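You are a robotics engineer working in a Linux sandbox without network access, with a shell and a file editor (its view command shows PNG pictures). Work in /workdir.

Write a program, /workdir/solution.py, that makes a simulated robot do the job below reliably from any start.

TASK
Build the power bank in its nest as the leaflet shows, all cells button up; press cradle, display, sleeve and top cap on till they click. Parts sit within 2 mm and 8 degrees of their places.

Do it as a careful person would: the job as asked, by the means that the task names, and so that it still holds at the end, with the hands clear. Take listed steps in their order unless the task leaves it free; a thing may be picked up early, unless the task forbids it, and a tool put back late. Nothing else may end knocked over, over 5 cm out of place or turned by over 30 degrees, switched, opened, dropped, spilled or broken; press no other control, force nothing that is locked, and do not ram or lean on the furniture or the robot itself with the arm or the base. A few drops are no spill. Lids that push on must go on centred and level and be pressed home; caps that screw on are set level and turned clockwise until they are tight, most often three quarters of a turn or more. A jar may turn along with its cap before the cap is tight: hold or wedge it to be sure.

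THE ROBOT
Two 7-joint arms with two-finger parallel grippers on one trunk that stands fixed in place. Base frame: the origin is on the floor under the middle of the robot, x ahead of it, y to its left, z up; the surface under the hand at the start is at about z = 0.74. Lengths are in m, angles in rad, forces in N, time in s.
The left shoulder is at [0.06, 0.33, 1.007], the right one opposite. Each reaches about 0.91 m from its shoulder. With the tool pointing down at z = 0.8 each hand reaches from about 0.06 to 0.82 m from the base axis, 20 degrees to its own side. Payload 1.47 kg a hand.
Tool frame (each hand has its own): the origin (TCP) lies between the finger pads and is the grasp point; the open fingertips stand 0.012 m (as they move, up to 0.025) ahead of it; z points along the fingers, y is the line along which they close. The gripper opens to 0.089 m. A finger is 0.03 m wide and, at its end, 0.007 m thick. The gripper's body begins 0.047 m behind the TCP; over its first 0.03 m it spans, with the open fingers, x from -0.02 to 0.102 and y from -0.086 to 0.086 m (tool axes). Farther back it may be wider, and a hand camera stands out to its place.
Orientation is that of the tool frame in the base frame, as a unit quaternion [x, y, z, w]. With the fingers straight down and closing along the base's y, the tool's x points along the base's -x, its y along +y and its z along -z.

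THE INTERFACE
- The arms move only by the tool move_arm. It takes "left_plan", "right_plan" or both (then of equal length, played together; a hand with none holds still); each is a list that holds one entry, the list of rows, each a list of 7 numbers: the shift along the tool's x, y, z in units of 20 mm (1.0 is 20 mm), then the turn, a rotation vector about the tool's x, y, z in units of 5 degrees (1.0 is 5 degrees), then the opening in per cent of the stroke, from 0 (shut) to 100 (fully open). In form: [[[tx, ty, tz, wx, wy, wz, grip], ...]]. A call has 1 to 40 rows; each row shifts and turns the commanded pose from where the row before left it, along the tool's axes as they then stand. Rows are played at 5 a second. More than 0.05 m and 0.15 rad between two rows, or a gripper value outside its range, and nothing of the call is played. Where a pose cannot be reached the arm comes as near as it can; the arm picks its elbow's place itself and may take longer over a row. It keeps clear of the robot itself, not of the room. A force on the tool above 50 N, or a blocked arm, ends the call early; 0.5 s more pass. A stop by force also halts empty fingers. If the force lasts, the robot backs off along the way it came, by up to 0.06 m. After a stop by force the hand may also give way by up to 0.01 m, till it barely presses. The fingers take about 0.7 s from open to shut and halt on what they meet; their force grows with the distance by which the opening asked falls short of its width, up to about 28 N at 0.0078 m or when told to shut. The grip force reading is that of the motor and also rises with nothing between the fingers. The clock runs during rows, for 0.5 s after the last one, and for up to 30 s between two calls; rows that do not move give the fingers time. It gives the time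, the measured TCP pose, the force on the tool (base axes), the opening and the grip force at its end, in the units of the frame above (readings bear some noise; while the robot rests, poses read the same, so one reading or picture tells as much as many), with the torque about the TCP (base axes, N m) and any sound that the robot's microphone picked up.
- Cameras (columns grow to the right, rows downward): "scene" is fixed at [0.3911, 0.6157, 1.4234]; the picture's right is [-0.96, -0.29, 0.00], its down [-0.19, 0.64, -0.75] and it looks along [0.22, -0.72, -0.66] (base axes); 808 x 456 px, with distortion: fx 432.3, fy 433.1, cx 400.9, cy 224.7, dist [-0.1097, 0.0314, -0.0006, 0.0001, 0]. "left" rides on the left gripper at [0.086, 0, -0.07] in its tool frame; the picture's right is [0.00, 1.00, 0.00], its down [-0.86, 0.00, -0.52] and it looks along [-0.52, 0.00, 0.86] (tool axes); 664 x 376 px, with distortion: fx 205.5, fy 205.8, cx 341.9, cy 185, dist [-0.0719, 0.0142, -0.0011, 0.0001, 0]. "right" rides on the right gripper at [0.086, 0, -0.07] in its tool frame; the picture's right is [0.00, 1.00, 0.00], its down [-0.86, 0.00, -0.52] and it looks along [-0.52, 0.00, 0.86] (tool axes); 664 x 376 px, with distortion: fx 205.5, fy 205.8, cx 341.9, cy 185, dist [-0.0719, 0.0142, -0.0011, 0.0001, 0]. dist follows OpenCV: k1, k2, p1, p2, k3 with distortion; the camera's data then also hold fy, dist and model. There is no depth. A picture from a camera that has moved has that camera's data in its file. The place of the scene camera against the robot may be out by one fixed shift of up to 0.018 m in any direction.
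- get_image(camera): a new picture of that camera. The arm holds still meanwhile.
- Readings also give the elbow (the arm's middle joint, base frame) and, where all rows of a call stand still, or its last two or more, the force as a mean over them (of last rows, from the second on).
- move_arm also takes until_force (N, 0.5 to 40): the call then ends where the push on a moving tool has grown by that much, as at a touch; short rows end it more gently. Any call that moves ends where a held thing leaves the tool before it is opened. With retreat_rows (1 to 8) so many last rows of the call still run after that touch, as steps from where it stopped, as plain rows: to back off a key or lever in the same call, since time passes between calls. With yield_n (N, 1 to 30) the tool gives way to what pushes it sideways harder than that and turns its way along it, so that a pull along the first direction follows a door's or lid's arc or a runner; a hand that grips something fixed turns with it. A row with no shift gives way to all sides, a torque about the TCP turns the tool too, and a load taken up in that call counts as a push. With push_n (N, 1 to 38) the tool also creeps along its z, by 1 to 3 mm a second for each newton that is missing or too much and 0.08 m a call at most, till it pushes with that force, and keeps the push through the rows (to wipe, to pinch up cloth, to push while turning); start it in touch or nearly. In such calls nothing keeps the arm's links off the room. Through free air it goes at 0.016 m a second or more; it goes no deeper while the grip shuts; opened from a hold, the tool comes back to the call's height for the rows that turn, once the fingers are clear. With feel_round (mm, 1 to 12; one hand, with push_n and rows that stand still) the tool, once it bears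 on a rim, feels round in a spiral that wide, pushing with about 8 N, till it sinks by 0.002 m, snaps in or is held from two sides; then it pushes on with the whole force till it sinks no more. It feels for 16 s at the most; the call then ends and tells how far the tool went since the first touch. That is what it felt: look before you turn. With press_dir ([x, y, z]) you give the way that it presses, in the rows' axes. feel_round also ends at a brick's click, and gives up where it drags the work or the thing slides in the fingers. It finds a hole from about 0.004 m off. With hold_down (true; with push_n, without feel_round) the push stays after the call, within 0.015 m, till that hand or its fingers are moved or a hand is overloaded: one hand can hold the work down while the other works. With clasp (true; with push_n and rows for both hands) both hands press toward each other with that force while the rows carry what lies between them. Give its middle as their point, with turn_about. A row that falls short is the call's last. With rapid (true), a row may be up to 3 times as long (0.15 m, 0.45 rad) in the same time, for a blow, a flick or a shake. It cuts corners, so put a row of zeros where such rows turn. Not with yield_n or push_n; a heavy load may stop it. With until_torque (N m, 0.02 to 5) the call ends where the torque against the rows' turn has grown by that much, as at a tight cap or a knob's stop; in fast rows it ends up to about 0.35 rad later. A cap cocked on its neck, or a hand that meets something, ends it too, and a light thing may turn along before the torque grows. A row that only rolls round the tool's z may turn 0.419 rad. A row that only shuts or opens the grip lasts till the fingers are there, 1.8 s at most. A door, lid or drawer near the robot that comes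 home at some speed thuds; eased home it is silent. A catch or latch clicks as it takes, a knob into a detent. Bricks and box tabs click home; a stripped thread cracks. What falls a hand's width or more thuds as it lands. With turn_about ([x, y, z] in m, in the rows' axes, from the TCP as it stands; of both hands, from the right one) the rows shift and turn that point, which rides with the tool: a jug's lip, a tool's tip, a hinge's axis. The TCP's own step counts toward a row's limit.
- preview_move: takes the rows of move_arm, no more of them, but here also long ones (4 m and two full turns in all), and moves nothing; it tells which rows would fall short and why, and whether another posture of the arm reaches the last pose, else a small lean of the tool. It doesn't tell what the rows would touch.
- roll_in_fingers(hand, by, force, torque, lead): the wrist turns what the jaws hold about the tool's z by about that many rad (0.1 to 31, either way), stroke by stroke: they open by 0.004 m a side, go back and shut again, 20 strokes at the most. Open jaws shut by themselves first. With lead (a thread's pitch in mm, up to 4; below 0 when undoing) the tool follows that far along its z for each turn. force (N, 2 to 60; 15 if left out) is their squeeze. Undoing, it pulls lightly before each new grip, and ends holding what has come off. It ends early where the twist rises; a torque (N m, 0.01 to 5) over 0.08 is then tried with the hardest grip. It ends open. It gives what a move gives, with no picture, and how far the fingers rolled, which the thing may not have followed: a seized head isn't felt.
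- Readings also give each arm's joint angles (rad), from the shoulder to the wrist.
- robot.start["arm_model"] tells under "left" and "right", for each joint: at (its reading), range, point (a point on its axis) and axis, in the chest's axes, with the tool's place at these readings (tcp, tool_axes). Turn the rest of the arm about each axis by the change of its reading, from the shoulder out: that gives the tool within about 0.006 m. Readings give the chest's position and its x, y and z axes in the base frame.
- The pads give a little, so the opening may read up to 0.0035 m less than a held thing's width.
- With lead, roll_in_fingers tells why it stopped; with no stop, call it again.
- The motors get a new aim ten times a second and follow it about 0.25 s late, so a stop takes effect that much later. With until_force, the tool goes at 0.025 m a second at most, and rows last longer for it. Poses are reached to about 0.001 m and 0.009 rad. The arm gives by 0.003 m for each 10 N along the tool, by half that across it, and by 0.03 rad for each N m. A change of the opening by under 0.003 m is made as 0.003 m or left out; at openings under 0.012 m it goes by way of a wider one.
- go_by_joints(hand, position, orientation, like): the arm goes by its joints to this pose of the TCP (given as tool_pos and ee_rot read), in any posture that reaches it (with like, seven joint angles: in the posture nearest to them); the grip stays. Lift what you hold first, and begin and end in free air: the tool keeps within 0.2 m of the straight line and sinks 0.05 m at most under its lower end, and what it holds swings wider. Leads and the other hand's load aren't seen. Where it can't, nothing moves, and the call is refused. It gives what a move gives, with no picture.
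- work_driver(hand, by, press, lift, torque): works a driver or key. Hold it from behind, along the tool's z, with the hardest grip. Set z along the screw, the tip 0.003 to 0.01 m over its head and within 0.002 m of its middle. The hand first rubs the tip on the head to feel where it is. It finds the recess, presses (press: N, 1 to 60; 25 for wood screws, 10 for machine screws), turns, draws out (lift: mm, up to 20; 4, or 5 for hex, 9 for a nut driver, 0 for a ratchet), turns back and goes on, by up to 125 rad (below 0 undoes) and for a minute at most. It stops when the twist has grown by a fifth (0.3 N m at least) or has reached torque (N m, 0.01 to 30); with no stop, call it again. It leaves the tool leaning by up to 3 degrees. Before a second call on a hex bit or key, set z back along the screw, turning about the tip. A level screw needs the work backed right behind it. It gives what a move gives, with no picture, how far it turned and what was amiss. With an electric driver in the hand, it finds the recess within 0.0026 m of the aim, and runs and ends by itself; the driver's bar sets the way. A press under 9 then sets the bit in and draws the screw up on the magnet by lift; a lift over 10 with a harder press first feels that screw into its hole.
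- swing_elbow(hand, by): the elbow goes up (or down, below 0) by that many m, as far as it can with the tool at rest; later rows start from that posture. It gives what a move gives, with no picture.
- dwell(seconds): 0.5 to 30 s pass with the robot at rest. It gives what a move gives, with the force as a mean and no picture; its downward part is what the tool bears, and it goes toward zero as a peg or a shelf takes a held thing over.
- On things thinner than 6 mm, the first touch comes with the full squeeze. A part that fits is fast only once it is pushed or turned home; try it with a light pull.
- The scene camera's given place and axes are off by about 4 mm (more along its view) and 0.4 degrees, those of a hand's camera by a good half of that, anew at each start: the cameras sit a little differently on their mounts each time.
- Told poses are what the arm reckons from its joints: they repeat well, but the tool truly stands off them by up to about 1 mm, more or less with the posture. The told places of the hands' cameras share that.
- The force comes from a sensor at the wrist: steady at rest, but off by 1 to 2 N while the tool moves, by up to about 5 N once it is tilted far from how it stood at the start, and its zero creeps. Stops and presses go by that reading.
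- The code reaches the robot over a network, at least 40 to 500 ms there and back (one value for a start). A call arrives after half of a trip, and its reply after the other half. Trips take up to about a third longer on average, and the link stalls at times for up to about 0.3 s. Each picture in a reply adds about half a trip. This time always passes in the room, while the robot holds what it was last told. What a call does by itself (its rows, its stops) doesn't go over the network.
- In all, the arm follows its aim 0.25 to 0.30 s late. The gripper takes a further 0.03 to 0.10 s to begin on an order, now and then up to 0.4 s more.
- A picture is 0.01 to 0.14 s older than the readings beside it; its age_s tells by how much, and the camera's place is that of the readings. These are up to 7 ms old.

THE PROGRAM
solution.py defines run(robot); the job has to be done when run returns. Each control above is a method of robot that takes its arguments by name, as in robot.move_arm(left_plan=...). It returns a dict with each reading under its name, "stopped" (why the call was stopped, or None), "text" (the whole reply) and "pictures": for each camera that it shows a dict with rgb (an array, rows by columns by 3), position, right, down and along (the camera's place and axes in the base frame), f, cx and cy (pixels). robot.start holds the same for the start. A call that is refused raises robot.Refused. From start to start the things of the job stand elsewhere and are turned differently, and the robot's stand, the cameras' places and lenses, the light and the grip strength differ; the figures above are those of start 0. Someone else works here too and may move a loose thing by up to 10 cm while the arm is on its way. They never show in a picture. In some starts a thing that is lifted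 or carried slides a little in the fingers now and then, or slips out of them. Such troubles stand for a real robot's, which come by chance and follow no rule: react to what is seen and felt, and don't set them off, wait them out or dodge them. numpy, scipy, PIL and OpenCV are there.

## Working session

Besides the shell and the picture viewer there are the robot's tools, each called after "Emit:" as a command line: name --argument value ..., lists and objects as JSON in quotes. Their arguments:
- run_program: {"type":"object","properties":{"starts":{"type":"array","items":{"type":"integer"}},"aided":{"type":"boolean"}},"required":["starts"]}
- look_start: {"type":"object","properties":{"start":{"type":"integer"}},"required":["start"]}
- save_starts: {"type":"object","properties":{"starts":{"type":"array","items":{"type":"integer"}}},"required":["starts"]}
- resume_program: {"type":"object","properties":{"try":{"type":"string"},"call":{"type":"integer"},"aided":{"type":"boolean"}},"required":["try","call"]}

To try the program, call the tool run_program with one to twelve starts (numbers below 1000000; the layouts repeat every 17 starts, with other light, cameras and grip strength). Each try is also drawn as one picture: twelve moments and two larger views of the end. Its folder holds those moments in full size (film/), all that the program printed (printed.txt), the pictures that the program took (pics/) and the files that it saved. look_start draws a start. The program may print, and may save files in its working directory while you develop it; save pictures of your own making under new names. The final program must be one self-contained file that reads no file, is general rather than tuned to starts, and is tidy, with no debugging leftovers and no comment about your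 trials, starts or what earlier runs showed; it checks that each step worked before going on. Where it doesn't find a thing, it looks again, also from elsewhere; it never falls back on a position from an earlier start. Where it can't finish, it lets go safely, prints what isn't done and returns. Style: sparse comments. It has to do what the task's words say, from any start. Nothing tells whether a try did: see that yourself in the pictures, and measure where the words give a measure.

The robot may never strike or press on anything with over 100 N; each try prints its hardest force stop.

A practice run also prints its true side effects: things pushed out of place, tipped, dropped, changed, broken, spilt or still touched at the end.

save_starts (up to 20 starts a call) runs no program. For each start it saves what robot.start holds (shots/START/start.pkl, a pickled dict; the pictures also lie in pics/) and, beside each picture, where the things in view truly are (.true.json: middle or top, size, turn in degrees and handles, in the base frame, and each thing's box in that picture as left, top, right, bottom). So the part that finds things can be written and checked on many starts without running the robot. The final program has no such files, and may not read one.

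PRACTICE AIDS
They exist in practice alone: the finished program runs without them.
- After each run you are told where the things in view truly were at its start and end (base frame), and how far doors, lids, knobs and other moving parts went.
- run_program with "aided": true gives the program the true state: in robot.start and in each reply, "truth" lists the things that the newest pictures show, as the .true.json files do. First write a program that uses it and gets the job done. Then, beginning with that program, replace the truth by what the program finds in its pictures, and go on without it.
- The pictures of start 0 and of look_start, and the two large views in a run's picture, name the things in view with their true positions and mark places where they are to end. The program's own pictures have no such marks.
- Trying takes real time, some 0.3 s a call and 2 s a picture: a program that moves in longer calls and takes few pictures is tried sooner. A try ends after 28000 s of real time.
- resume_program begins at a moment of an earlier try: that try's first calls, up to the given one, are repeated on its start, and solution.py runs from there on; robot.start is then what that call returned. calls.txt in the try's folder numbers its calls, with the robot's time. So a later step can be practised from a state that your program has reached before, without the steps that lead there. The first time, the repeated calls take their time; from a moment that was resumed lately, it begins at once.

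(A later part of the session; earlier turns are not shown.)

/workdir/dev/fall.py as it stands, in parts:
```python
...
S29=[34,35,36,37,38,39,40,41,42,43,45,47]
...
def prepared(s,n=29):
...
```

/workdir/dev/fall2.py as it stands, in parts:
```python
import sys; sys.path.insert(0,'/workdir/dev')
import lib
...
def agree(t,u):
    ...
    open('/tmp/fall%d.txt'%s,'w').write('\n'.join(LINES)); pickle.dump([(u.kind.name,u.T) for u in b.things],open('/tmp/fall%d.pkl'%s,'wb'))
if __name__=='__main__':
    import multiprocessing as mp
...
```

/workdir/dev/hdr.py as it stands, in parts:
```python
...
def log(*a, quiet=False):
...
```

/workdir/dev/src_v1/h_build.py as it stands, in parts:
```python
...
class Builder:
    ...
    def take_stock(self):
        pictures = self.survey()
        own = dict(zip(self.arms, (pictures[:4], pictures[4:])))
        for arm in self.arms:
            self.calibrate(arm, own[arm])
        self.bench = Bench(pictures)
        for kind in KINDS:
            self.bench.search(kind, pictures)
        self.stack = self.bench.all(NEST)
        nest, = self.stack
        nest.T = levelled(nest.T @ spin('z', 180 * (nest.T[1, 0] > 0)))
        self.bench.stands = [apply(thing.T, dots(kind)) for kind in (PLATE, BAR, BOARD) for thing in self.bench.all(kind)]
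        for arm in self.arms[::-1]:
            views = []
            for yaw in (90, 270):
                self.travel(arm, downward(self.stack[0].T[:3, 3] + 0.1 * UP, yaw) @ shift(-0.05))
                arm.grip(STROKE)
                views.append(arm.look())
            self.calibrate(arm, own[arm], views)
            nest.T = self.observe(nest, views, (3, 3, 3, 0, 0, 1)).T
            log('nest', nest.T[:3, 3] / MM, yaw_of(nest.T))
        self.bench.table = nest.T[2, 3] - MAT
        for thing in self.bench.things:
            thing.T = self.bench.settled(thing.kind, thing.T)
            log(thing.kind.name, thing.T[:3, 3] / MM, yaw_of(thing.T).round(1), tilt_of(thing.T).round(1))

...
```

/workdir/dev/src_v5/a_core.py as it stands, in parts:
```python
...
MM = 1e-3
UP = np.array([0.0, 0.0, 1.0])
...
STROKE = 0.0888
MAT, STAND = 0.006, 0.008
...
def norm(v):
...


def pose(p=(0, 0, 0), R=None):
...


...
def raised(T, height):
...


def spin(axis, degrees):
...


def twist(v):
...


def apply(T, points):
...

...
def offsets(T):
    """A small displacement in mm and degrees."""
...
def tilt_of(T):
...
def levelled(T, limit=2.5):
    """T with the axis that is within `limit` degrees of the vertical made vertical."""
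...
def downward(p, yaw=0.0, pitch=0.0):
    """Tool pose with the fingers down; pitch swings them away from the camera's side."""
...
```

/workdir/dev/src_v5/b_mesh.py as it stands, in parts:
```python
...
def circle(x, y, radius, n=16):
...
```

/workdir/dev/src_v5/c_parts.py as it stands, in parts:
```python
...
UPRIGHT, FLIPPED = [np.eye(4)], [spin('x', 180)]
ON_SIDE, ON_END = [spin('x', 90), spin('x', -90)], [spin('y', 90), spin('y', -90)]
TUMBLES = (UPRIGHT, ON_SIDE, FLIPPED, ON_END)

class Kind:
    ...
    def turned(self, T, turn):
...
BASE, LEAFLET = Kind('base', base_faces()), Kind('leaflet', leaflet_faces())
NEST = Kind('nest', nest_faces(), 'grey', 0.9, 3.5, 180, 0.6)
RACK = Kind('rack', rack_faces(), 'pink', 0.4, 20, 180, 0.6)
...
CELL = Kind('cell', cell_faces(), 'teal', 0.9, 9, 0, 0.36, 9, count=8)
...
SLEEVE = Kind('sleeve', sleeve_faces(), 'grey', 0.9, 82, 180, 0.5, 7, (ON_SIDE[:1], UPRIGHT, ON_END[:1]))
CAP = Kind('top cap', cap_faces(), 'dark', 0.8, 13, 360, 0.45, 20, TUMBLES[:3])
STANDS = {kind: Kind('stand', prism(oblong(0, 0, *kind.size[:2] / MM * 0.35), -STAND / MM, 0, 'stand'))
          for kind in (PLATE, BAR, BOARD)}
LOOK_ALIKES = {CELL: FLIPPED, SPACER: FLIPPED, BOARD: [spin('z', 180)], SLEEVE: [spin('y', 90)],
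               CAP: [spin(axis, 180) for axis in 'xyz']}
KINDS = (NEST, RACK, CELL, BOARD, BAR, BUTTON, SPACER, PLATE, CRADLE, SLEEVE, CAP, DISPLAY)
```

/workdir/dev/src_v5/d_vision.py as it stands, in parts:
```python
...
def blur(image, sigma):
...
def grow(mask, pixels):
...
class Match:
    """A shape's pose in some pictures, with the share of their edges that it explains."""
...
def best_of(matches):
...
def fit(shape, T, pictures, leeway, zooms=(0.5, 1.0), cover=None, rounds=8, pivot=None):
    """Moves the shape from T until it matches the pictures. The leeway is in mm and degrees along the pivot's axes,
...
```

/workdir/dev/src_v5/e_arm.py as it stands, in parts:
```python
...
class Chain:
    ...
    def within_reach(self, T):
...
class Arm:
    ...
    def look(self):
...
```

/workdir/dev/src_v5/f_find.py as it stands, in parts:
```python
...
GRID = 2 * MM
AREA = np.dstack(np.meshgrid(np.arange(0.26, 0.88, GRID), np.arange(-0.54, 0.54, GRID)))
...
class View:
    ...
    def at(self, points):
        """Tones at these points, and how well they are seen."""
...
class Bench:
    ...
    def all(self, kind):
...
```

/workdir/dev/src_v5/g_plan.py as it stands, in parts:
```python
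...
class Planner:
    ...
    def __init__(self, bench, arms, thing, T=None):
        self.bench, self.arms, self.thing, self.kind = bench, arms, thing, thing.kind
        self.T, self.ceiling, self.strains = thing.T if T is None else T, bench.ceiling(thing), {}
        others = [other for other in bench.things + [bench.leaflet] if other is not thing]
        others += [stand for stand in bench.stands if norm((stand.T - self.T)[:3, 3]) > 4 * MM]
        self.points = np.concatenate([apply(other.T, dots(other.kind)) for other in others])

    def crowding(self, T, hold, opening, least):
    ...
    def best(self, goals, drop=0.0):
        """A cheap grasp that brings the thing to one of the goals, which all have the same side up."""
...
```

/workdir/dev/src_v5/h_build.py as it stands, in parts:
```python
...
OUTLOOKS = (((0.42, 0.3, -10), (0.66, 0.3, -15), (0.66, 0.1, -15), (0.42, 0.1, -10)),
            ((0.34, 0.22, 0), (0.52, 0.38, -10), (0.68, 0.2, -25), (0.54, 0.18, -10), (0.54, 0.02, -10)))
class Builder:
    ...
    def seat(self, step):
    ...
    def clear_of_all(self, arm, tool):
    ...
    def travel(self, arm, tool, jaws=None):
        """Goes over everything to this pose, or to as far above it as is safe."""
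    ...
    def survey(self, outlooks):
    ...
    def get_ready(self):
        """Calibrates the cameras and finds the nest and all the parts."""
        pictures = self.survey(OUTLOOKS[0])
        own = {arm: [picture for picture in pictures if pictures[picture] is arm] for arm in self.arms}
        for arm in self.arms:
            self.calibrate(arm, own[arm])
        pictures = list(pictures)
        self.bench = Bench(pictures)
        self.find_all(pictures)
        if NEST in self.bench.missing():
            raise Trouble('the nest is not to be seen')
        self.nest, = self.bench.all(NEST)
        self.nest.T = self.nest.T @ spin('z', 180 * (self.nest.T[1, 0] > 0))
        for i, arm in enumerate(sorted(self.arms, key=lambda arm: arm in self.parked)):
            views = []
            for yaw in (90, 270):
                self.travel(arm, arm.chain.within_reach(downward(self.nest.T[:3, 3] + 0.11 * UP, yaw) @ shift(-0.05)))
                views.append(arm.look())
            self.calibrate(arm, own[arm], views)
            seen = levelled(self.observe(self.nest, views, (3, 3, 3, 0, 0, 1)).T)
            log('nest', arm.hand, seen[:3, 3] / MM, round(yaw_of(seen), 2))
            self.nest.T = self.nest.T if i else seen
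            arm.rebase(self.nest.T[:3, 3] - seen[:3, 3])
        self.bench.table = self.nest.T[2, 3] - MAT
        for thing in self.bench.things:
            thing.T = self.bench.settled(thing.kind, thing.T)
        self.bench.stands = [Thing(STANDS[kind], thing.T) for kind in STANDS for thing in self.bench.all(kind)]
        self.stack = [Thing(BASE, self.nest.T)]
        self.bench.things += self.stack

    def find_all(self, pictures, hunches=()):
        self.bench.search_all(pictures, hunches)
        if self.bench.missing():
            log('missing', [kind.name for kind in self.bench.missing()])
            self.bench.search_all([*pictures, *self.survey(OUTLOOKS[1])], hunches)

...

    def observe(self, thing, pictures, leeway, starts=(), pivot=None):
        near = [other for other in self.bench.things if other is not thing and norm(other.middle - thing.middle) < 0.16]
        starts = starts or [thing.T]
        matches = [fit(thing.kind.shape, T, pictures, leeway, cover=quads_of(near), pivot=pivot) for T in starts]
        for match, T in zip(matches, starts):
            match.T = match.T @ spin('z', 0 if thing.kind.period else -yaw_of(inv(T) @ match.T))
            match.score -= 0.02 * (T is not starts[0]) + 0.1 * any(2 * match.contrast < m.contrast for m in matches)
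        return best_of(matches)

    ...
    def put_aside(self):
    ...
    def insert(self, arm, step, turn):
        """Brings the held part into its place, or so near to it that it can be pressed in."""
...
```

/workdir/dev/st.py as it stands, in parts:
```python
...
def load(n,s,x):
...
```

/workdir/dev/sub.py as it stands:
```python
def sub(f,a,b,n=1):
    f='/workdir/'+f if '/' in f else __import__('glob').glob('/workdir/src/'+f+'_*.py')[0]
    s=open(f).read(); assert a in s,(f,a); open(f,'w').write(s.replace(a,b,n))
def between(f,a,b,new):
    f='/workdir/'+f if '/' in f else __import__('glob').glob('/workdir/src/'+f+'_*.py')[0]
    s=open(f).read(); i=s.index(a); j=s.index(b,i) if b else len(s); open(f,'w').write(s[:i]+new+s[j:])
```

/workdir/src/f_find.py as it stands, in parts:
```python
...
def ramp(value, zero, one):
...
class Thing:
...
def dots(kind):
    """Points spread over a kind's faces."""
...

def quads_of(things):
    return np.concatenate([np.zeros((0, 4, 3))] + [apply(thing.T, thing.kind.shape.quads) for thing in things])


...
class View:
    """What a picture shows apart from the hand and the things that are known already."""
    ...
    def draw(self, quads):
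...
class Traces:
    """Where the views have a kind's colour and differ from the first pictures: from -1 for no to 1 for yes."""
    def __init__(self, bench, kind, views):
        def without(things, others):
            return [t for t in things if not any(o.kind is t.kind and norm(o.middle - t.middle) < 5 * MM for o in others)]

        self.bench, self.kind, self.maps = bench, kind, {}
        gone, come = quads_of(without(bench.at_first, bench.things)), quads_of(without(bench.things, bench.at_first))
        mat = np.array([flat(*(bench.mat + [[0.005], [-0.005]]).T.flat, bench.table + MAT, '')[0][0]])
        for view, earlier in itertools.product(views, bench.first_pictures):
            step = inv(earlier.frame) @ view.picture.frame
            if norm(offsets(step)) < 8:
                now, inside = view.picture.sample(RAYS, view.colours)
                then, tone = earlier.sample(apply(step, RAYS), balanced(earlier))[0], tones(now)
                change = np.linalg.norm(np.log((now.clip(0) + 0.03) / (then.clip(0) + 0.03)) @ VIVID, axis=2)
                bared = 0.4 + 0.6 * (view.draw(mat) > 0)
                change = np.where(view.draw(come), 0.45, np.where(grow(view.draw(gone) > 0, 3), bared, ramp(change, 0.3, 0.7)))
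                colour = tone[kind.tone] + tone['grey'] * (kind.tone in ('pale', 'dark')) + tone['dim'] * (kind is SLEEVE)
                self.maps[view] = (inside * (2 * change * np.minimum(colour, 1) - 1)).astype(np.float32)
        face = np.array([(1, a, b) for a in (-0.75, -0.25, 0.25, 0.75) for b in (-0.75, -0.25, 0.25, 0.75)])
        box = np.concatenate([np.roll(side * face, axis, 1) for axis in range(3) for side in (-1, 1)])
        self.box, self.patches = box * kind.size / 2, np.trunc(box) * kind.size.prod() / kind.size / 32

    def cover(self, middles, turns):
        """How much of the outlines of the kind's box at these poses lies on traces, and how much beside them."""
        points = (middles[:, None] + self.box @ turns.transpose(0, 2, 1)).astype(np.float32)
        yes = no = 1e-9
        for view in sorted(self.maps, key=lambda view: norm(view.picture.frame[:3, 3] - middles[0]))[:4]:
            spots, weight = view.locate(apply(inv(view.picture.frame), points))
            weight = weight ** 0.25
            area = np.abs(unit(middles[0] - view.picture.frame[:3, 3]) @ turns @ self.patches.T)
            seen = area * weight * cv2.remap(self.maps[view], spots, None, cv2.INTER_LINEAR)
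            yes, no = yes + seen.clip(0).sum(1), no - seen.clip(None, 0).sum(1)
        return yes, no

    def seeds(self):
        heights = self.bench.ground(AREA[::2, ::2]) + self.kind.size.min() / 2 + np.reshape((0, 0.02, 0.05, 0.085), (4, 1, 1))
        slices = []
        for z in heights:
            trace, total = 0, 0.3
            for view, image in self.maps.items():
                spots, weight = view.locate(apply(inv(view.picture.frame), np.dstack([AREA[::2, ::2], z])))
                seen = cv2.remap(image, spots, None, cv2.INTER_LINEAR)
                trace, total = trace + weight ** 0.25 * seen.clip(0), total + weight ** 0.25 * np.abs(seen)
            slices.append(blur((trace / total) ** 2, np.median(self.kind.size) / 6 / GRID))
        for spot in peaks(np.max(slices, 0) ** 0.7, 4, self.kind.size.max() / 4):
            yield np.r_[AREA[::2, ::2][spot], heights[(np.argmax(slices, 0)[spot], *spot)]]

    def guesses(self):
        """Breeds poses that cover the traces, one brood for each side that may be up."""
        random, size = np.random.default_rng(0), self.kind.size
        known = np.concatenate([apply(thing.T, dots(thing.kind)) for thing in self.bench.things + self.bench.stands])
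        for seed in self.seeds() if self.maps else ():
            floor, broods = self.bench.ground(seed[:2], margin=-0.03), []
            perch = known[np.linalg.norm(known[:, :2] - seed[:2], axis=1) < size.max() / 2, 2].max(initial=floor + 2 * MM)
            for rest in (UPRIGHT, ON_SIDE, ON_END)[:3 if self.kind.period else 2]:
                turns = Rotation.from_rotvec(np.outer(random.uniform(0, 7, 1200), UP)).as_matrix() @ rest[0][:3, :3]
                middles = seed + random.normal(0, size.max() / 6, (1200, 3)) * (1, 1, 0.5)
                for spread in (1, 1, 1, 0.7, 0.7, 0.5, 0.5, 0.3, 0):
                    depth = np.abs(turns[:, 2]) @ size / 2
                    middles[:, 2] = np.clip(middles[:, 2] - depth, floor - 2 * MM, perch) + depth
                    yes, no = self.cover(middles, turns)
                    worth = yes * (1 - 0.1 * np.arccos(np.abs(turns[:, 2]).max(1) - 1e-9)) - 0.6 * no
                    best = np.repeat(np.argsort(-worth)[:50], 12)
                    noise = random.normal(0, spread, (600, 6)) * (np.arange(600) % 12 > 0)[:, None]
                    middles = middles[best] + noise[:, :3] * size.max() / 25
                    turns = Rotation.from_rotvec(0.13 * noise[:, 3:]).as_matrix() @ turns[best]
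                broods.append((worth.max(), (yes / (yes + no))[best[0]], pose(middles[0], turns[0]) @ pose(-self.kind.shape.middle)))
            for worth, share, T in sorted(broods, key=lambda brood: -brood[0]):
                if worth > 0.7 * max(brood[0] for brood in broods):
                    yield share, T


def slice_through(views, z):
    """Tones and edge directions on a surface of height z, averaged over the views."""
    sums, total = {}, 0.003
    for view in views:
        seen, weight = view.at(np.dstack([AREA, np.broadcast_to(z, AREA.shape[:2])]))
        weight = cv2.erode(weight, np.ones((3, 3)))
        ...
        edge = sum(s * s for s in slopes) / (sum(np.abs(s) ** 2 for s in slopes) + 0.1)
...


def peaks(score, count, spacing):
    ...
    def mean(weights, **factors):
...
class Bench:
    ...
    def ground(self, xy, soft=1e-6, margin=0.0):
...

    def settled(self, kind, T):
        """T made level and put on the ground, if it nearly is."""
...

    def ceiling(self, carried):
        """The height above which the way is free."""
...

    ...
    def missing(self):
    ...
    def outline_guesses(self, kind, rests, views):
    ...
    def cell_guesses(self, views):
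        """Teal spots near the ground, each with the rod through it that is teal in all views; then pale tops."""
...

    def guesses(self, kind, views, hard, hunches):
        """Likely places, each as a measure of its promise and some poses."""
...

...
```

```bash
cd /workdir && cat > dev/fall3.py <<'EOF'
import sys; sys.path.insert(0,'/workdir/dev')
from fall2 import *
def cases(s):
    B,P,truth=prepared(s); b=B.bench; found=[Thing(KN[n],T) for n,T in pickle.load(open('/workdir/dev/fall0/fall%d.pkl'%s,'rb'))]
    found=[u for u in found if u.kind in (NEST,BASE,RACK,SLEEVE,CAP) or any(t['kind'] is u.kind and norm(u.middle-t['centre'])<.012 for t in truth)]
    for t in [t for t in truth if t['moved']]:
        b.things=[u for u in found if u.kind is not t['kind'] or norm(u.middle-t['centre'])>.012]
        yield B,P,t
def refine(kind,poses,pictures,cover,gens=3):
    rng=np.random.default_rng(0); zooms=(0.5,1.0) if kind.size.max()>.05 else (1.0,); matches=[]; hist=[]
    def attempt(T,pictures,zooms,rounds):
        m=fit(kind.shape,T,pictures,(5,5,5,15,15,15),zooms,cover,rounds); m.score*=min(1,m.contrast/kind.contrast); return m
    for g in range(gens):
        rough=sorted((attempt(T,pictures[:2],zooms[:1],5) for T in poses),key=lambda m:-m.score)
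        matches+=[attempt(m.T,pictures,zooms[-1:],8) for m in rough[:3]]; best=best_of(matches); hist.append(round(float(best.score),2))
        poses=[kind.turned(best.T,twist(rng.normal(0,1,6)*np.repeat([kind.size.max()/40,.2],3))@f) for f in [np.eye(4)]*9+[spin(a,180) for a in 'xyz']]
    return best,hist
def one(s):
    out=[]
    for B,P,t in cases(s):
        k,b=t['kind'],B.bench; t0=time.time(); views=[View(p,b.things+[b.leaflet]) for p in P[:8]]
        G=[T for h,T in Traces(b,k,views).guesses() if norm(Thing(k,T).middle-t['centre'])<.025][:3]
        if not G: out.append('%s NOSEED'%k.name); continue
        corners=apply(G[0],k.shape.corners); w=[v.at(corners[None])[1].mean() for v in views]; pics=[views[i].picture for i in np.argsort(w)[::-1][:3] if w[i]>.05*max(w)]
        m,h=refine(k,[k.turned(T,f) for T in G for f in UPRIGHT+[spin(a,180) for a in 'xyz']],pics,quads_of(b.things)); u=Thing(k,m.T)
        out.append('%s %s t%d %s %.0fs'%('ok' if agree(t,u) else 'BAD',k.name.split()[-1],t['tilt'],h,time.time()-t0)+('' if agree(t,u) else ' %s t%d n%d'%(((u.middle-t['centre'])*1e3).round(),tilt_of(u.T),len(pics))))
    print(s,'; '.join(out),flush=True)
if __name__=='__main__':
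    import multiprocessing as mp
    with mp.Pool(2) as p: p.map(one,list(map(int,sys.argv[1:])) or S29,1)
EOF
timeout 570 python3 dev/fall3.py
```

```text
35 ok plate t0 [0.73, 0.73, 0.73] 7s; ok cell t90 [0.6, 0.6, 0.6] 5s; BAD cell t90 [0.43, 0.51, 0.51] 4s [-3.  3.  4.] t101 n3; ok spacer t0 [0.82, 0.82, 0.82] 6s; ok bar t0 [0.84, 0.84, 0.84] 5s; ok board t6 [0.51, 0.51, 0.51] 6s; ok cradle t180 [0.61, 0.62, 0.62] 7s; ok display t90 [0.74, 0.75, 0.75] 4s
34 ok plate t9 [0.69, 0.69, 0.69] 6s; ok cell t90 [0.57, 0.57, 0.57] 5s; ok cell t90 [0.61, 0.61, 0.61] 5s; ok cell t90 [0.55, 0.55, 0.55] 5s; ok spacer t0 [0.76, 0.76, 0.76] 6s; ok bar t0 [0.74, 0.74, 0.74] 5s; ok bar t8 [0.77, 0.78, 0.78] 5s; ok board t2 [0.52, 0.52, 0.52] 6s; BAD button t90 [0.54, 0.56, 0.56] 4s [ 1.  0. -3.] t178 n3; ok cradle t0 [0.69, 0.69, 0.69] 6s; ok display t0 [0.56, 0.57, 0.57] 4s
36 ok plate t20 [0.62, 0.62, 0.62] 5s; ok cell t96 [0.48, 0.48, 0.48] 5s; ok cell t90 [0.6, 0.6, 0.6] 5s; ok cell t90 [0.62, 0.63, 0.63] 5s; BAD bar t0 [0.7, 0.7, 0.71] 5s [-1. -0. -6.] t179 n3; ok bar t0 [0.79, 0.8, 0.8] 5s; ok board t0 [0.58, 0.58, 0.58] 6s; ok button t0 [0.78, 0.78, 0.78] 3s; ok cradle t3 [0.76, 0.76, 0.76] 7s; ok display t0 [0.67, 0.67, 0.67] 5s
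37 ok plate t16 [0.48, 0.73, 0.73] 7s; ok cell t90 [0.52, 0.52, 0.52] 5s; ok cell t90 [0.6, 0.61, 0.61] 4s; BAD cell t113 [0.63, 0.63, 0.63] 5s [1. 1. 0.] t65 n3; ok spacer t0 [0.84, 0.84, 0.84] 6s; BAD bar t0 [0.69, 0.69, 0.69] 5s [ 1.  1. -7.] t174 n3; ok bar t7 [0.8, 0.8, 0.8] 5s; ok board t9 [0.55, 0.55, 0.55] 6s; BAD cradle t3 [0.51, 0.52, 0.52] 6s [ 5.  8. 10.] t70 n3; display NOSEED; ok sleeve t90 [0.71, 0.72, 0.72] 6s
38 ok cell t90 [0.6, 0.6, 0.6] 5s; ok cell t90 [0.54, 0.54, 0.54] 5s; ok cell t90 [0.56, 0.56, 0.56] 4s; ok spacer t0 [0.84, 0.84, 0.84] 6s; BAD bar t124 [0.53, 0.53, 0.53] 5s [-2. -0.  2.] t163 n3; ok bar t25 [0.8, 0.8, 0.8] 5s; ok board t20 [0.46, 0.49, 0.49] 6s; ok button t0 [0.75, 0.75, 0.75] 4s; BAD cradle t0 [0.35, 0.35, 0.42] 7s [ 2. -3.  3.] t94 n3; display NOSEED
39 ok plate t0 [0.76, 0.77, 0.77] 6s; ok cell t90 [0.59, 0.59, 0.59] 5s; ok cell t69 [0.56, 0.56, 0.56] 5s; ok cell t0 [0.72, 0.72, 0.73] 5s; ok spacer t27 [0.46, 0.65, 0.86] 7s; ok bar t0 [0.84, 0.84, 0.84] 5s; ok bar t0 [0.83, 0.84, 0.84] 5s; ok board t17 [0.51, 0.52, 0.52] 7s; button NOSEED; BAD cradle t0 [0.47, 0.47, 0.47] 7s [-8. -3.  4.] t177 n3; display NOSEED; ok sleeve t90 [0.61, 0.61, 0.61] 8s; ok cap t0 [0.62, 0.62, 0.62] 6s
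40 ok plate t10 [0.71, 0.71, 0.71] 6s; BAD cell t90 [0.42, 0.46, 0.46] 5s [ 2.  6. 12.] t92 n3; ok cell t90 [0.51, 0.53, 0.53] 5s; ok cell t90 [0.52, 0.53, 0.53] 5s; BAD cell t90 [0.51, 0.51, 0.51] 5s [1. 2. 4.] t79 n3; ok spacer t6 [0.62, 0.78, 0.78] 5s; ok bar t0 [0.79, 0.79, 0.79] 5s; ok bar t124 [0.63, 0.63, 0.64] 5s; ok board t13 [0.52, 0.52, 0.52] 6s; ok button t180 [0.64, 0.65, 0.65] 3s; ok cradle t0 [0.7, 0.7, 0.7] 6s; ok display t0 [0.58, 0.59, 0.59] 4s
41 contact plate NOSEED; BAD cell t90 [0.41, 0.41, 0.43] 4s [2. 3. 8.] t80 n3; ok cell t90 [0.62, 0.62, 0.62] 5s; ok cell t90 [0.5, 0.5, 0.5] 5s; spacer NOSEED; ok bar t11 [0.81, 0.81, 0.81] 5s; ok bar t0 [0.85, 0.85, 0.85] 5s; ok board t18 [0.52, 0.52, 0.52] 5s; ok cradle t90 [0.66, 0.66, 0.66] 6s; display NOSEED
42 ok plate t0 [0.79, 0.79, 0.79] 5s; ok cell t90 [0.53, 0.53, 0.53] 4s; ok cell t90 [0.52, 0.52, 0.52] 4s; BAD bar t0 [0.74, 0.74, 0.74] 5s [-0.  1. -7.] t179 n3; ok bar t0 [0.74, 0.74, 0.74] 5s; ok board t14 [0.59, 0.6, 0.6] 6s; ok cradle t163 [0.63, 0.63, 0.63] 7s; ok display t0 [0.51, 0.65, 0.72] 4s; BAD sleeve t73 [0.63, 0.63, 0.63] 8s [-1.  9. -1.] t173 n3; ok cap t3 [0.62, 0.62, 0.62] 7s; ok cell t90 [0.6, 0.6, 0.6] 5s; button NOSEED
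43 BAD cell t64 [0.45, 0.48, 0.48] 5s [-21.   5.   4.] t105 n3; ok cell t90 [0.53, 0.59, 0.59] 6s; BAD cell t90 [0.55, 0.56, 0.56] 5s [3. 3. 1.] t89 n3; ok spacer t0 [0.76, 0.76, 0.76] 6s; ok bar t69 [0.7, 0.71, 0.71] 4s; ok bar t0 [0.74, 0.74, 0.74] 5s; BAD board t18 [0.47, 0.47, 0.47] 5s [-2. -1. -7.] t6 n3; ok cradle t7 [0.76, 0.76, 0.76] 5s
45 ok plate t0 [0.74, 0.75, 0.75] 5s; ok cell t66 [0.69, 0.69, 0.69] 5s; ok cell t90 [0.55, 0.55, 0.55] 4s; ok cell t90 [0.61, 0.61, 0.61] 5s; ok spacer t0 [0.72, 0.72, 0.72] 6s; BAD bar t0 [0.77, 0.77, 0.77] 4s [-0.  1. -1.] t8 n3; BAD bar t124 [0.43, 0.43, 0.43] 5s [-3.  2.  1.] t16 n3; ok board t18 [0.51, 0.51, 0.51] 6s; BAD button t90 [0.57, 0.57, 0.57] 3s [-4.  1. -2.] t95 n3; ok cradle t0 [0.19, 0.64, 0.64] 7s; display NOSEED
47 ok plate t17 [0.62, 0.62, 0.62] 6s; ok cell t90 [0.63, 0.63, 0.63] 5s; ok cell t0 [0.81, 0.81, 0.81] 4s; ok cell t68 [0.66, 0.66, 0.66] 4s; ok spacer t0 [0.79, 0.79, 0.79] 6s; ok bar t0 [0.75, 0.76, 0.76] 5s; ok bar t0 [0.58, 0.6, 0.61] 5s; ok board t7 [0.5, 0.5, 0.5] 6s; ok button t0 [0.79, 0.79, 0.79] 4s; ok cradle t0 [0.7, 0.7, 0.7] 7s; display NOSEED
```

```bash
cd /workdir && cat > /tmp/e.py <<'EOF'
import sys; sys.path.insert(0,'/workdir/dev')
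from sub import *
sub('f','''            slices.append(blur((trace / total) ** 2, np.median(self.kind.size) / 6 / GRID))
        for spot in peaks(np.max(slices, 0) ** 0.7, 4, self.kind.size.max() / 4):
''','''            share = (trace / total) ** 2
            slices.append(blur(share, np.median(size) / 6 / GRID) - 0.9 * blur(share, size.max() / 3 / GRID))
        for spot in peaks(np.max(slices, 0).clip(0) ** 0.5, 5, 0.3 * size.max() + 0.004):
''')
sub('f','''        heights = self.bench.ground(AREA[::2, ::2]) + self.kind.size.min() / 2 + np.reshape((0, 0.02, 0.05, 0.085), (4, 1, 1))
        slices = []
''','''        size, slices = self.kind.size, []
        heights = self.bench.ground(AREA[::2, ::2]) + size.min() / 2 + np.reshape((0, 0.02, 0.05, 0.085), (4, 1, 1))
''')
sub('f','''        known = np.concatenate([apply(thing.T, dots(thing.kind)) for thing in self.bench.things + self.bench.stands])
''','''        known = dots_of(self.bench.things + self.bench.stands)
''')
between('f','''                broods.append((worth.max()''','''def slice_through''','''                broods.append((worth.max(), pose(middles[0], turns[0])))
            yield [T @ flip @ pose(-self.kind.shape.middle) for worth, T in broods for flip in UPRIGHT + HALF_TURNS
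                   if all(worth >= other - 0.4 * abs(other) for other, _ in broods)]

    def share(self, T):
        yes, no = self.cover(apply(T, [self.kind.shape.middle]), T[None, :3, :3])
        return yes[0] / (yes[0] + no[0])


''')
sub('f','yes = no = 1e-9','yes = no = np.full(len(middles), 1e-9)')
sub('f','''                change = np.where(view.draw(come), 0.45, np.where(grow(view.draw(gone) > 0, 3), bared, ramp(change, 0.3, 0.7)))
''','''                unknown = grow(view.draw(gone) > 0, 3) | (earlier is view.picture)
                change = np.where(view.draw(come), 0.45, np.where(unknown, bared, ramp(change, 0.3, 0.7)))
''')
sub('f','''def quads_of(things):''','''def dots_of(things):
    return np.concatenate([np.zeros((0, 3))] + [apply(thing.T, dots(thing.kind)) for thing in things])


def quads_of(things):''')
sub('g','''        self.points = np.concatenate([apply(other.T, dots(other.kind)) for other in others])
''','''        self.points = dots_of(others)
''')
sub('c','''TUMBLES = (UPRIGHT''','''HALF_TURNS = [spin(axis, 180) for axis in 'xyz']
TUMBLES = (UPRIGHT''')
sub('c','''SLEEVE: [spin('y', 90)],
               CAP: [spin(axis, 180) for axis in 'xyz']}''','''SLEEVE: [spin('y', 90)], CAP: HALF_TURNS}''')
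between('f','''    def settled(self''','''    def ceiling(''','''    def grounded(self, kind, T):
        """T made level and put on the ground, or on a stand."""
        middle = apply(T, kind.shape.middle)
        level = levelled(pose(middle, T[:3, :3]), 60) @ pose(-kind.shape.middle)
        gap = apply(level, kind.shape.corners)[:, 2].min() - self.ground(middle[:2])
        near = not self.stands or any(norm((stand.middle - middle)[:2]) < 0.03 for stand in self.stands)
        return raised(level, STAND * (kind in STANDS and near and gap > STAND / 2) - gap)

    def settled(self, kind, T):
        level = self.grounded(kind, T)
        change = offsets(inv(T) @ level)
        return level if norm(change[:3]) < 3.7 and norm(change[3:]) < 2.5 else T

    def lies_flat(self, kind, T):
        even = np.ptp(self.ground(apply(T, kind.shape.corners)[:, :2], 2 * MM)) == 0
        return even and norm(offsets(inv(T) @ self.grounded(kind, T))) < 0.8

    def unrest(self, kind, T):
        """How unlikely it is that a thing lies like this: sunk into the ground, or with nothing to bear it."""
        points, middle = apply(T, dots(kind)), apply(T, kind.shape.middle)
        gaps = points[:, 2] - self.ground(points[:, :2], 3 * MM)
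        others = [other for other in self.things + self.stands if norm(other.middle - middle) < 0.16]
        touching = cKDTree(dots_of(others + [self.leaflet])).query(points, distance_upper_bound=4.5 * MM)[0] < 1
        feet = (points - middle)[(gaps < 3 * MM) | touching, :2]
        overhang = -(feet @ np.transpose(circle(0, 0, 1))).max(0, initial=-1).min()
        return ramp(-gaps.min(), 2 * MM, 6 * MM) + ramp(overhang, 0, 6 * MM)

''')
between('f','''    def guesses(self, kind, views, hard''',None,'''    def guesses(self, kind, views, rests):
        return self.cell_guesses(views) if kind is CELL else self.outline_guesses(kind, rests, views)

    def views(self, pictures):
        return [View(picture, self.things + [self.leaflet]) for picture in pictures]

    def examine(self, kind, poses, views, tumbled=False):
        """The best fit from these poses in the nearest views; a thing that has tumbled is tried in other ways too."""
        worth = [view.at(apply(poses[0], kind.shape.corners)[None])[1].mean() for view in views]
        pictures = [views[i].picture for i in np.argsort(worth)[::-1][:3] if worth[i] > 0.05 * max(worth)]
        zooms, cover = (0.5, 1.0) if kind.size.max() > 0.05 else (1.0,), quads_of(self.things)

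        def attempt(T, pictures, zooms, rounds, free=tumbled):
            leeway = (5, 5, 5, 15, 15, 15) if free else (5, 5, 4, 8, 8, 8)
            if not free and self.lies_flat(kind, T):
                leeway = (5, 5, 5 if kind in STANDS and not self.stands else 0.3 if tumbled else 1, 0.5, 0.5, 8)
            match = fit(kind.shape, T, pictures, leeway, zooms, cover, rounds)
            match.score *= min(1, match.contrast / kind.contrast)
            return match

        def sift(poses):
            if len(poses) > 4:
                rough = sorted((attempt(T, pictures[:2], zooms[:1], 4) for T in poses), key=lambda match: -match.score)
                poses = [match.T for match in rough[:3]]
            return [attempt(T, pictures, zooms, 8) for T in poses]

        best, random = Match(kind.shape, poses[0], []), np.random.default_rng(len(views))
        if not tumbled:
            return best_of(sift(poses))
        while True:
            matches = sift(poses)
            for match in matches:
                match.score -= 0.02 + 0.15 * self.unrest(kind, match.T)
            matches.append(attempt(self.grounded(kind, best_of(matches).T), pictures, zooms, 8, free=False))
            before, best = best, best_of([best, *matches])
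            if best.score < before.score + 0.02:
                return best
            scatter = np.repeat([kind.size.max() / 40, 0.2], 3)
            turns = [twist(random.normal(0, scatter)) for _ in range(8)] + HALF_TURNS + ON_SIDE + ON_END
            poses = [kind.turned(best.T, turn) for turn in turns]

    def is_taken(self, thing):
        return any(norm(other.middle - thing.middle) < 0.008 for other in self.all(thing.kind))

    def confirm(self, thing, pictures):
        """Keeps a thing if it still lies where it was."""
        match = self.examine(thing.kind, [thing.T], self.views(pictures))
        T = self.settled(thing.kind, match.T)
        log('  confirm', thing.kind.name, round(float(match.score), 2), offsets(inv(thing.T) @ T), quiet=True)
        if match.score > thing.kind.good - 0.08 and norm(apply(T, thing.kind.shape.middle) - thing.middle) < 4 * MM:
            self.things.append(thing)

    def search(self, kind, pictures):
        """Adds the things of this kind that lie as they usually do."""
        while kind in self.missing():
            views, best = self.views(pictures), (0, None)
            for hint, poses in self.guesses(kind, views, kind.rests[0]):
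                if 0.9 * hint < best[0]:
                    continue
                match = self.examine(kind, poses, views)
                thing = Thing(kind, self.settled(kind, match.T))
                log('  found', kind.name, round(float(hint), 2), round(float(match.score), 2), thing.middle / MM, round(tilt_of(thing.T)), quiet=True)
                if match.score > kind.good and hint * match.score > best[0] and not self.is_taken(thing):
                    best = hint * match.score, thing
                    if kind.count > 1 and match.score > 0.55:
                        break
            if not best[1]:
                return
            self.things.append(best[1])

    def likeliest(self, kind, pictures, hunches):
        """Where a missing thing of this kind seems to be, however it lies."""
        views, best = self.views(pictures), (0.1, None)
        traces = Traces(self, kind, views)
        guesses = [*traces.guesses(), *(poses for rests in kind.rests for _, poses in self.guesses(kind, views, rests))]
        guesses = [(max(map(traces.share, poses)), poses) for poses in guesses]
        guesses += [(max(traces.share(T), 0.7), [T]) for T in hunches]
        for share, poses in sorted(guesses, key=lambda guess: -guess[0]):
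            weight = min(1, 0.3 + share)
            if share < 0.25 or best[0] > weight * (kind.good + 0.2):
                break
            if best[1] and best[0] > kind.good and norm(Thing(kind, poses[0]).middle - best[1].middle) < 3 * MM:
                continue
            match = self.examine(kind, poses, views, tumbled=True)
            thing = Thing(kind, match.T)
            doubt = 0.2 * sum(d.kind is kind and norm(d.middle - thing.middle) < 0.012 for d in self.decoys)
            log('  likely', kind.name, round(float(share), 2), round(float(match.score), 2), thing.middle / MM, round(tilt_of(thing.T)), len(poses), quiet=True)
            if weight * (match.score - doubt) > best[0] and not self.is_taken(thing):
                best = weight * (match.score - doubt), thing
        return best[1]
''')
between('h','''    def find_all(self''','''    def observe(self''','''    def hunt(self, kind, pictures, hunches):
        """Looks from two sides at the likeliest place for a missing thing; tells whether it is there."""
        guess, bench = self.bench.likeliest(kind, pictures, hunches), self.bench
        if not guess:
            return False
        arm = self.arms[int(guess.middle[1] < 0)]
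        point = np.clip(guess.top + 0.06 * UP, (0.3, -0.4, 0), (bench.leaflet.T[0, 3] - 0.04, 0.4, 1))
        for yaw in (90, 270):
            self.travel(arm, arm.chain.within_reach(self.clear_of_all(arm, downward(point, yaw))), STROKE)
            pictures.append(arm.look())
        match = bench.examine(kind, [guess.T], bench.views(pictures), tumbled=True)
        level = bench.grounded(kind, match.T)
        thing = Thing(kind, level if norm(offsets(inv(level) @ match.T)) < 1.8 else match.T)
        found = match.score > kind.good - 0.08 and not bench.is_taken(thing)
        log('HUNT', kind.name, found, round(float(match.score), 2), guess.middle / MM, round(tilt_of(guess.T)), thing.middle / MM, round(tilt_of(thing.T), 1))
        (bench.things if found else bench.decoys).append(thing if found else guess)
        return found

    def find_missing(self, pictures, hunches):
        for tries in range(3):
            if tries == 1 and self.bench.missing():
                pictures += self.survey(OUTLOOKS[1])
            for kind in self.bench.missing():
                while kind in self.bench.missing() and self.hunt(kind, pictures, hunches.get(kind, [])):
                    pass

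    def review(self, step):
        """Empties the hands and finds the loose things anew."""
        self.put_aside()
        pictures, bench, hunches = list(self.survey(OUTLOOKS[0])), self.bench, collections.defaultdict(list)
        loose = [thing for thing in bench.things if thing not in (self.nest, *self.stack)]
        bench.things = [self.nest, *self.stack]
        for thing in loose:
            if not thing.lost:
                bench.confirm(thing, pictures)
            if thing not in bench.things:
                hunches[thing.kind] += [bench.grounded(thing.kind, thing.T)] + [thing.T] * (bench.unrest(thing.kind, thing.T) < 1)
        if any(norm((T - self.nest.T)[:2, 3]) < 0.07 for T in hunches[step.kind]) or not hunches[step.kind]:
            hunches[step.kind] += [raised(self.seat(step), rim * MM) for rim in (0, step.rims[-1])]
        self.find_missing(pictures, hunches)
        for before, sleeve in zip((thing for thing in loose if thing.kind is SLEEVE), self.loose(SLEEVE)):
            sleeve.T = SLEEVE.turned(sleeve.T, spin('y', 180 * (sleeve.T[:3, 2] @ before.T[:3, 2] < 0)))

''')
sub('h','''        self.find_all(pictures)
''','''        for kind in KINDS:
            self.bench.search(kind, pictures)
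        self.find_missing(pictures[:], {})
''')
sub('h','''        self.bench.things += self.stack
''','''        self.bench.things += self.stack
        self.bench.at_first = [Thing(thing.kind, thing.T) for thing in self.bench.things]
''')
sub('h',"+ [thing.T] * (bench.unrest(thing.kind, thing.T) < 1)","+ [thing.T] * int(bench.unrest(thing.kind, thing.T) < 1)")
between('dev/fall3.py','def refine','if __name__','''def one(s):
    out=[]; T0=time.time(); n=0
    for B,P,t in cases(s):
        k,b=t['kind'],B.bench; t0=time.time(); LINES.append('-- %s %s %d'%(k.name,t['centre'],t['tilt'])); u=b.likeliest(k,P[:8],[]); n+=1
        if not u or not agree(t,u): out.append('%s t%d'%(k.name.split()[-1],t['tilt'])+(' %s t%d'%(((u.middle-t['centre'])*1e3).round().astype(int),tilt_of(u.T)) if u else ' none'))
    print(s,n,'%.0fs each:'%((time.time()-T0)/n),'; '.join(out),flush=True); open('/tmp/fall%d.txt'%s,'w').write('\\n'.join(LINES)); LINES.clear()
''')
EOF
python3 /tmp/e.py; timeout 575 python3 dev/fall3.py
```

```text
35 8 13s each: cell t90 [-4  1  0] t90
34 11 10s each: plate t9 [  54 -104   -6] t179; button t90 [-202   35    3] t84
36 10 8s each: cell t96 [ 3  3 -3] t89
37 11 8s each: plate t16 [-210 -301   11] t91; cell t113 [1 1 0] t65; display t90 [-234 -226    8] t91
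38 10 16s each: cell t90 [-17 157  10] t90; bar t124 [38 27  4] t16; bar t25 [ -5  -5 -12] t16; board t20 [21 11  0] t89
39 13 19s each: cradle t0 [-6 -3  0] t2; display t180 [1 0 0] t0
40 12 16s each: display t0 [-245 -138   -4] t90
```

```bash
cd /workdir && ls && ls dev src && wc -l src/*.py && cat dev/mk.sh && cat dev/hdr.py
```

```text
dev
pics
runs
shots
solution.py
src
start0
dev:
__pycache__
an1.py
an2.py
an3.py
an4.py
an5.py
arm0.py
base0.py
bench0.pkl
bench1.pkl
bench10.pkl
bench11.pkl
bench12.pkl
bench13.pkl
bench14.pkl
bench15.pkl
bench16.pkl
bench2.pkl
bench3.pkl
bench4.pkl
bench5.pkl
bench6.pkl
bench7.pkl
bench8.pkl
bench9.pkl
cal1.py
cal2.py
cal3.py
cal4.py
calls.py
cases.py
clicks.py
col1.py
compl.py
cont.py
det.py
det2.py
det3.py
exp1.py
exp2.py
exp3.py
exp4.py
exp5.py
exp6.py
fall.py
fall0
fall2.py
fall3.py
flake.py
geo.py
hdr.py
last.sh
leaf.py
lg.sh
lib.py
max2.py
max4.py
mk.sh
mosaic.py
obs.py
param_parts.py
param_parts2.py
plan1.py
plan2.py
rec.py
show.py
sliplist.py
slips.py
src_v1
src_v2
src_v3
src_v4
src_v5
st.py
sub.py
top.py
tr.py
truth.py
tune2.py

src:
a_core.py
b_mesh.py
c_parts.py
d_vision.py
e_arm.py
f_find.py
g_plan.py
h_build.py
   100 src/a_core.py
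    85 src/b_mesh.py
   156 src/c_parts.py
   241 src/d_vision.py
   176 src/e_arm.py
   430 src/f_find.py
   245 src/g_plan.py
   586 src/h_build.py
  2019 total
#!/bin/bash
# mk.sh ["run_startS:call ..."] [extra.py]
cd /workdir; cat src/*.py dev/hdr.py > solution.py
echo "STATE = '${1:-}'.split()" >> solution.py
[ -n "$2" ] && cat $2 >> solution.py
python3 -c "import solution" && rm -rf __pycache__


import sys, os, pickle, time, traceback
np.set_printoptions(precision=2, suppress=True, linewidth=250)
cv2.setNumThreads(1)
DEV = {}
class Rec:
    def __init__(s, robot):
        s._r = robot; s.start = robot.start; s.Refused = robot.Refused; s.n = 0; s.t = 0
        s.f = open('log.pkl', 'wb'); s._log('start', {}, robot.start)
    def _log(s, name, kw, r):
        d = {k: v for k, v in r.items() if k != 'pictures'}; s.t = r.get('t', s.t)
        d['pictures'] = {c: {k: v for k, v in p.items() if k != 'rgb'} for c, p in r.get('pictures', {}).items()}
        pickle.dump((s.n, name, kw, d), s.f); s.f.flush()
        for l in r.get('text', '').split('\n'):
            if 'heard' in l and name != 'start': log('   >>>', l)
    def __getattr__(s, name):
        def f(**kw):
            try: r = getattr(s._r, name)(**kw)
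            except s.Refused as e: log('   >>> REFUSED', name, e); raise
            s.n += 1; s._log(name, kw, r); return r
        return f
def log(*a, quiet=False):
    with open('quiet.txt' if quiet else 'dev.txt', 'a') as f: print('%4d %5.0f' % (DEV['r'].n, DEV['r'].t), *a, file=f)
    if a[0] == 'TROUBLE':
        DEV['troubles'] = DEV.get('troubles', 0) + 1
        if DEV['troubles'] >= DEV.get('max', 99): raise RuntimeError('enough')
def _save(b):
    ts = b.bench.things; d = lambda t: dict(vars(t), kind=t.kind.name)
    pickle.dump(dict(call=DEV['r'].n, bench={k: v.T if k == 'leaflet' else [d(t) for t in v] if k in ('things', 'decoys') else [(next(q.name for q in STANDS if STANDS[q] is t.kind), t.T) for t in v] if k == 'stands' else v for k, v in vars(b.bench).items()}, stack=[ts.index(t) for t in b.stack],
        arms=[dict(bias=a.bias, mount=a.mount, aim=a.aim, jaws=a.jaws, chain=vars(a.chain)) for a in b.arms], parked=[a in b.parked for a in b.arms]), open('state%d.pkl' % DEV['r'].n, 'wb'))
    log('== STEP', len(b.stack) - 1, STEPS[len(b.stack) - 1].kind.name, 'cpu', round(time.process_time()))
log.save = _save
log.trace = lambda: log(traceback.format_exc())
def restore(b, f):
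    s = pickle.load(open(f, 'rb')); K = {k.name: k for k in (*KINDS, BASE)}
    def thing(d):
        t = Thing(K[d['kind']], d['T']); vars(t).update(dict(d, kind=t.kind)); return t
    b.bench = Bench.__new__(Bench); b.bench.failed = []; vars(b.bench).update(s['bench']); b.bench.leaflet = Thing(LEAFLET, b.bench.leaflet)
    b.bench.things, b.bench.decoys = [thing(d) for d in b.bench.things], [thing(d) for d in b.bench.decoys]
    b.bench.stands = [Thing(STANDS[K[x[0]]], x[1]) for x in b.bench.stands if isinstance(x, tuple)]
    b.stack = [b.bench.things[i] for i in s['stack']]; b.nest, = b.bench.all(NEST)
    for a, d, p in zip(b.arms, s['arms'], s['parked']):
        a.rebase(d['bias']); a.mount, a.aim, a.jaws = d['mount'], d['aim'], d['jaws']; vars(a.chain).update(d['chain'])
        if p: b.parked.add(a)
    DEV['r'].n = s['call']
_observe, _init, _run = Builder.observe, Builder.__init__, run
def observe(self, thing, pictures, *a, **k):
    m = _observe(self, thing, pictures, *a, **k); fr = sys._getframe(1)
    while fr.f_code.co_name.startswith('<'): fr = fr.f_back
    with open('obs.pkl', 'ab') as f: pickle.dump(dict(call=DEV['r'].n, kind=thing.kind.name, T0=thing.T, T=m.T, score=m.score, who=fr.f_code.co_name, mounts={a.hand: a.mount for a in self.arms}, others=[(t.kind.name, t.T) for t in self.bench.things if t is not thing]), f)
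    return m
def init(self, robot):
    _init(self, robot)
    files = ['/workdir/runs/%s/state%s.pkl' % tuple(s.split(':')) for s in STATE]
    if STATE: restore(self, min(files, key=lambda f: sum(norm(a.T - d['aim']) for a, d in zip(self.arms, pickle.load(open(f, 'rb'))['arms']))))
Builder.observe, Builder.__init__ = observe, init
def run(robot):
    if 'arm_model' not in robot.start: robot.start['arm_model'] = pickle.load(open('/workdir/shots/0/start.pkl', 'rb'))['arm_model']
    DEV['r'] = Rec.__new__(Rec); DEV['r'].__init__(robot)
    _run(DEV['r'])
    log('END cpu', round(time.process_time()))
```

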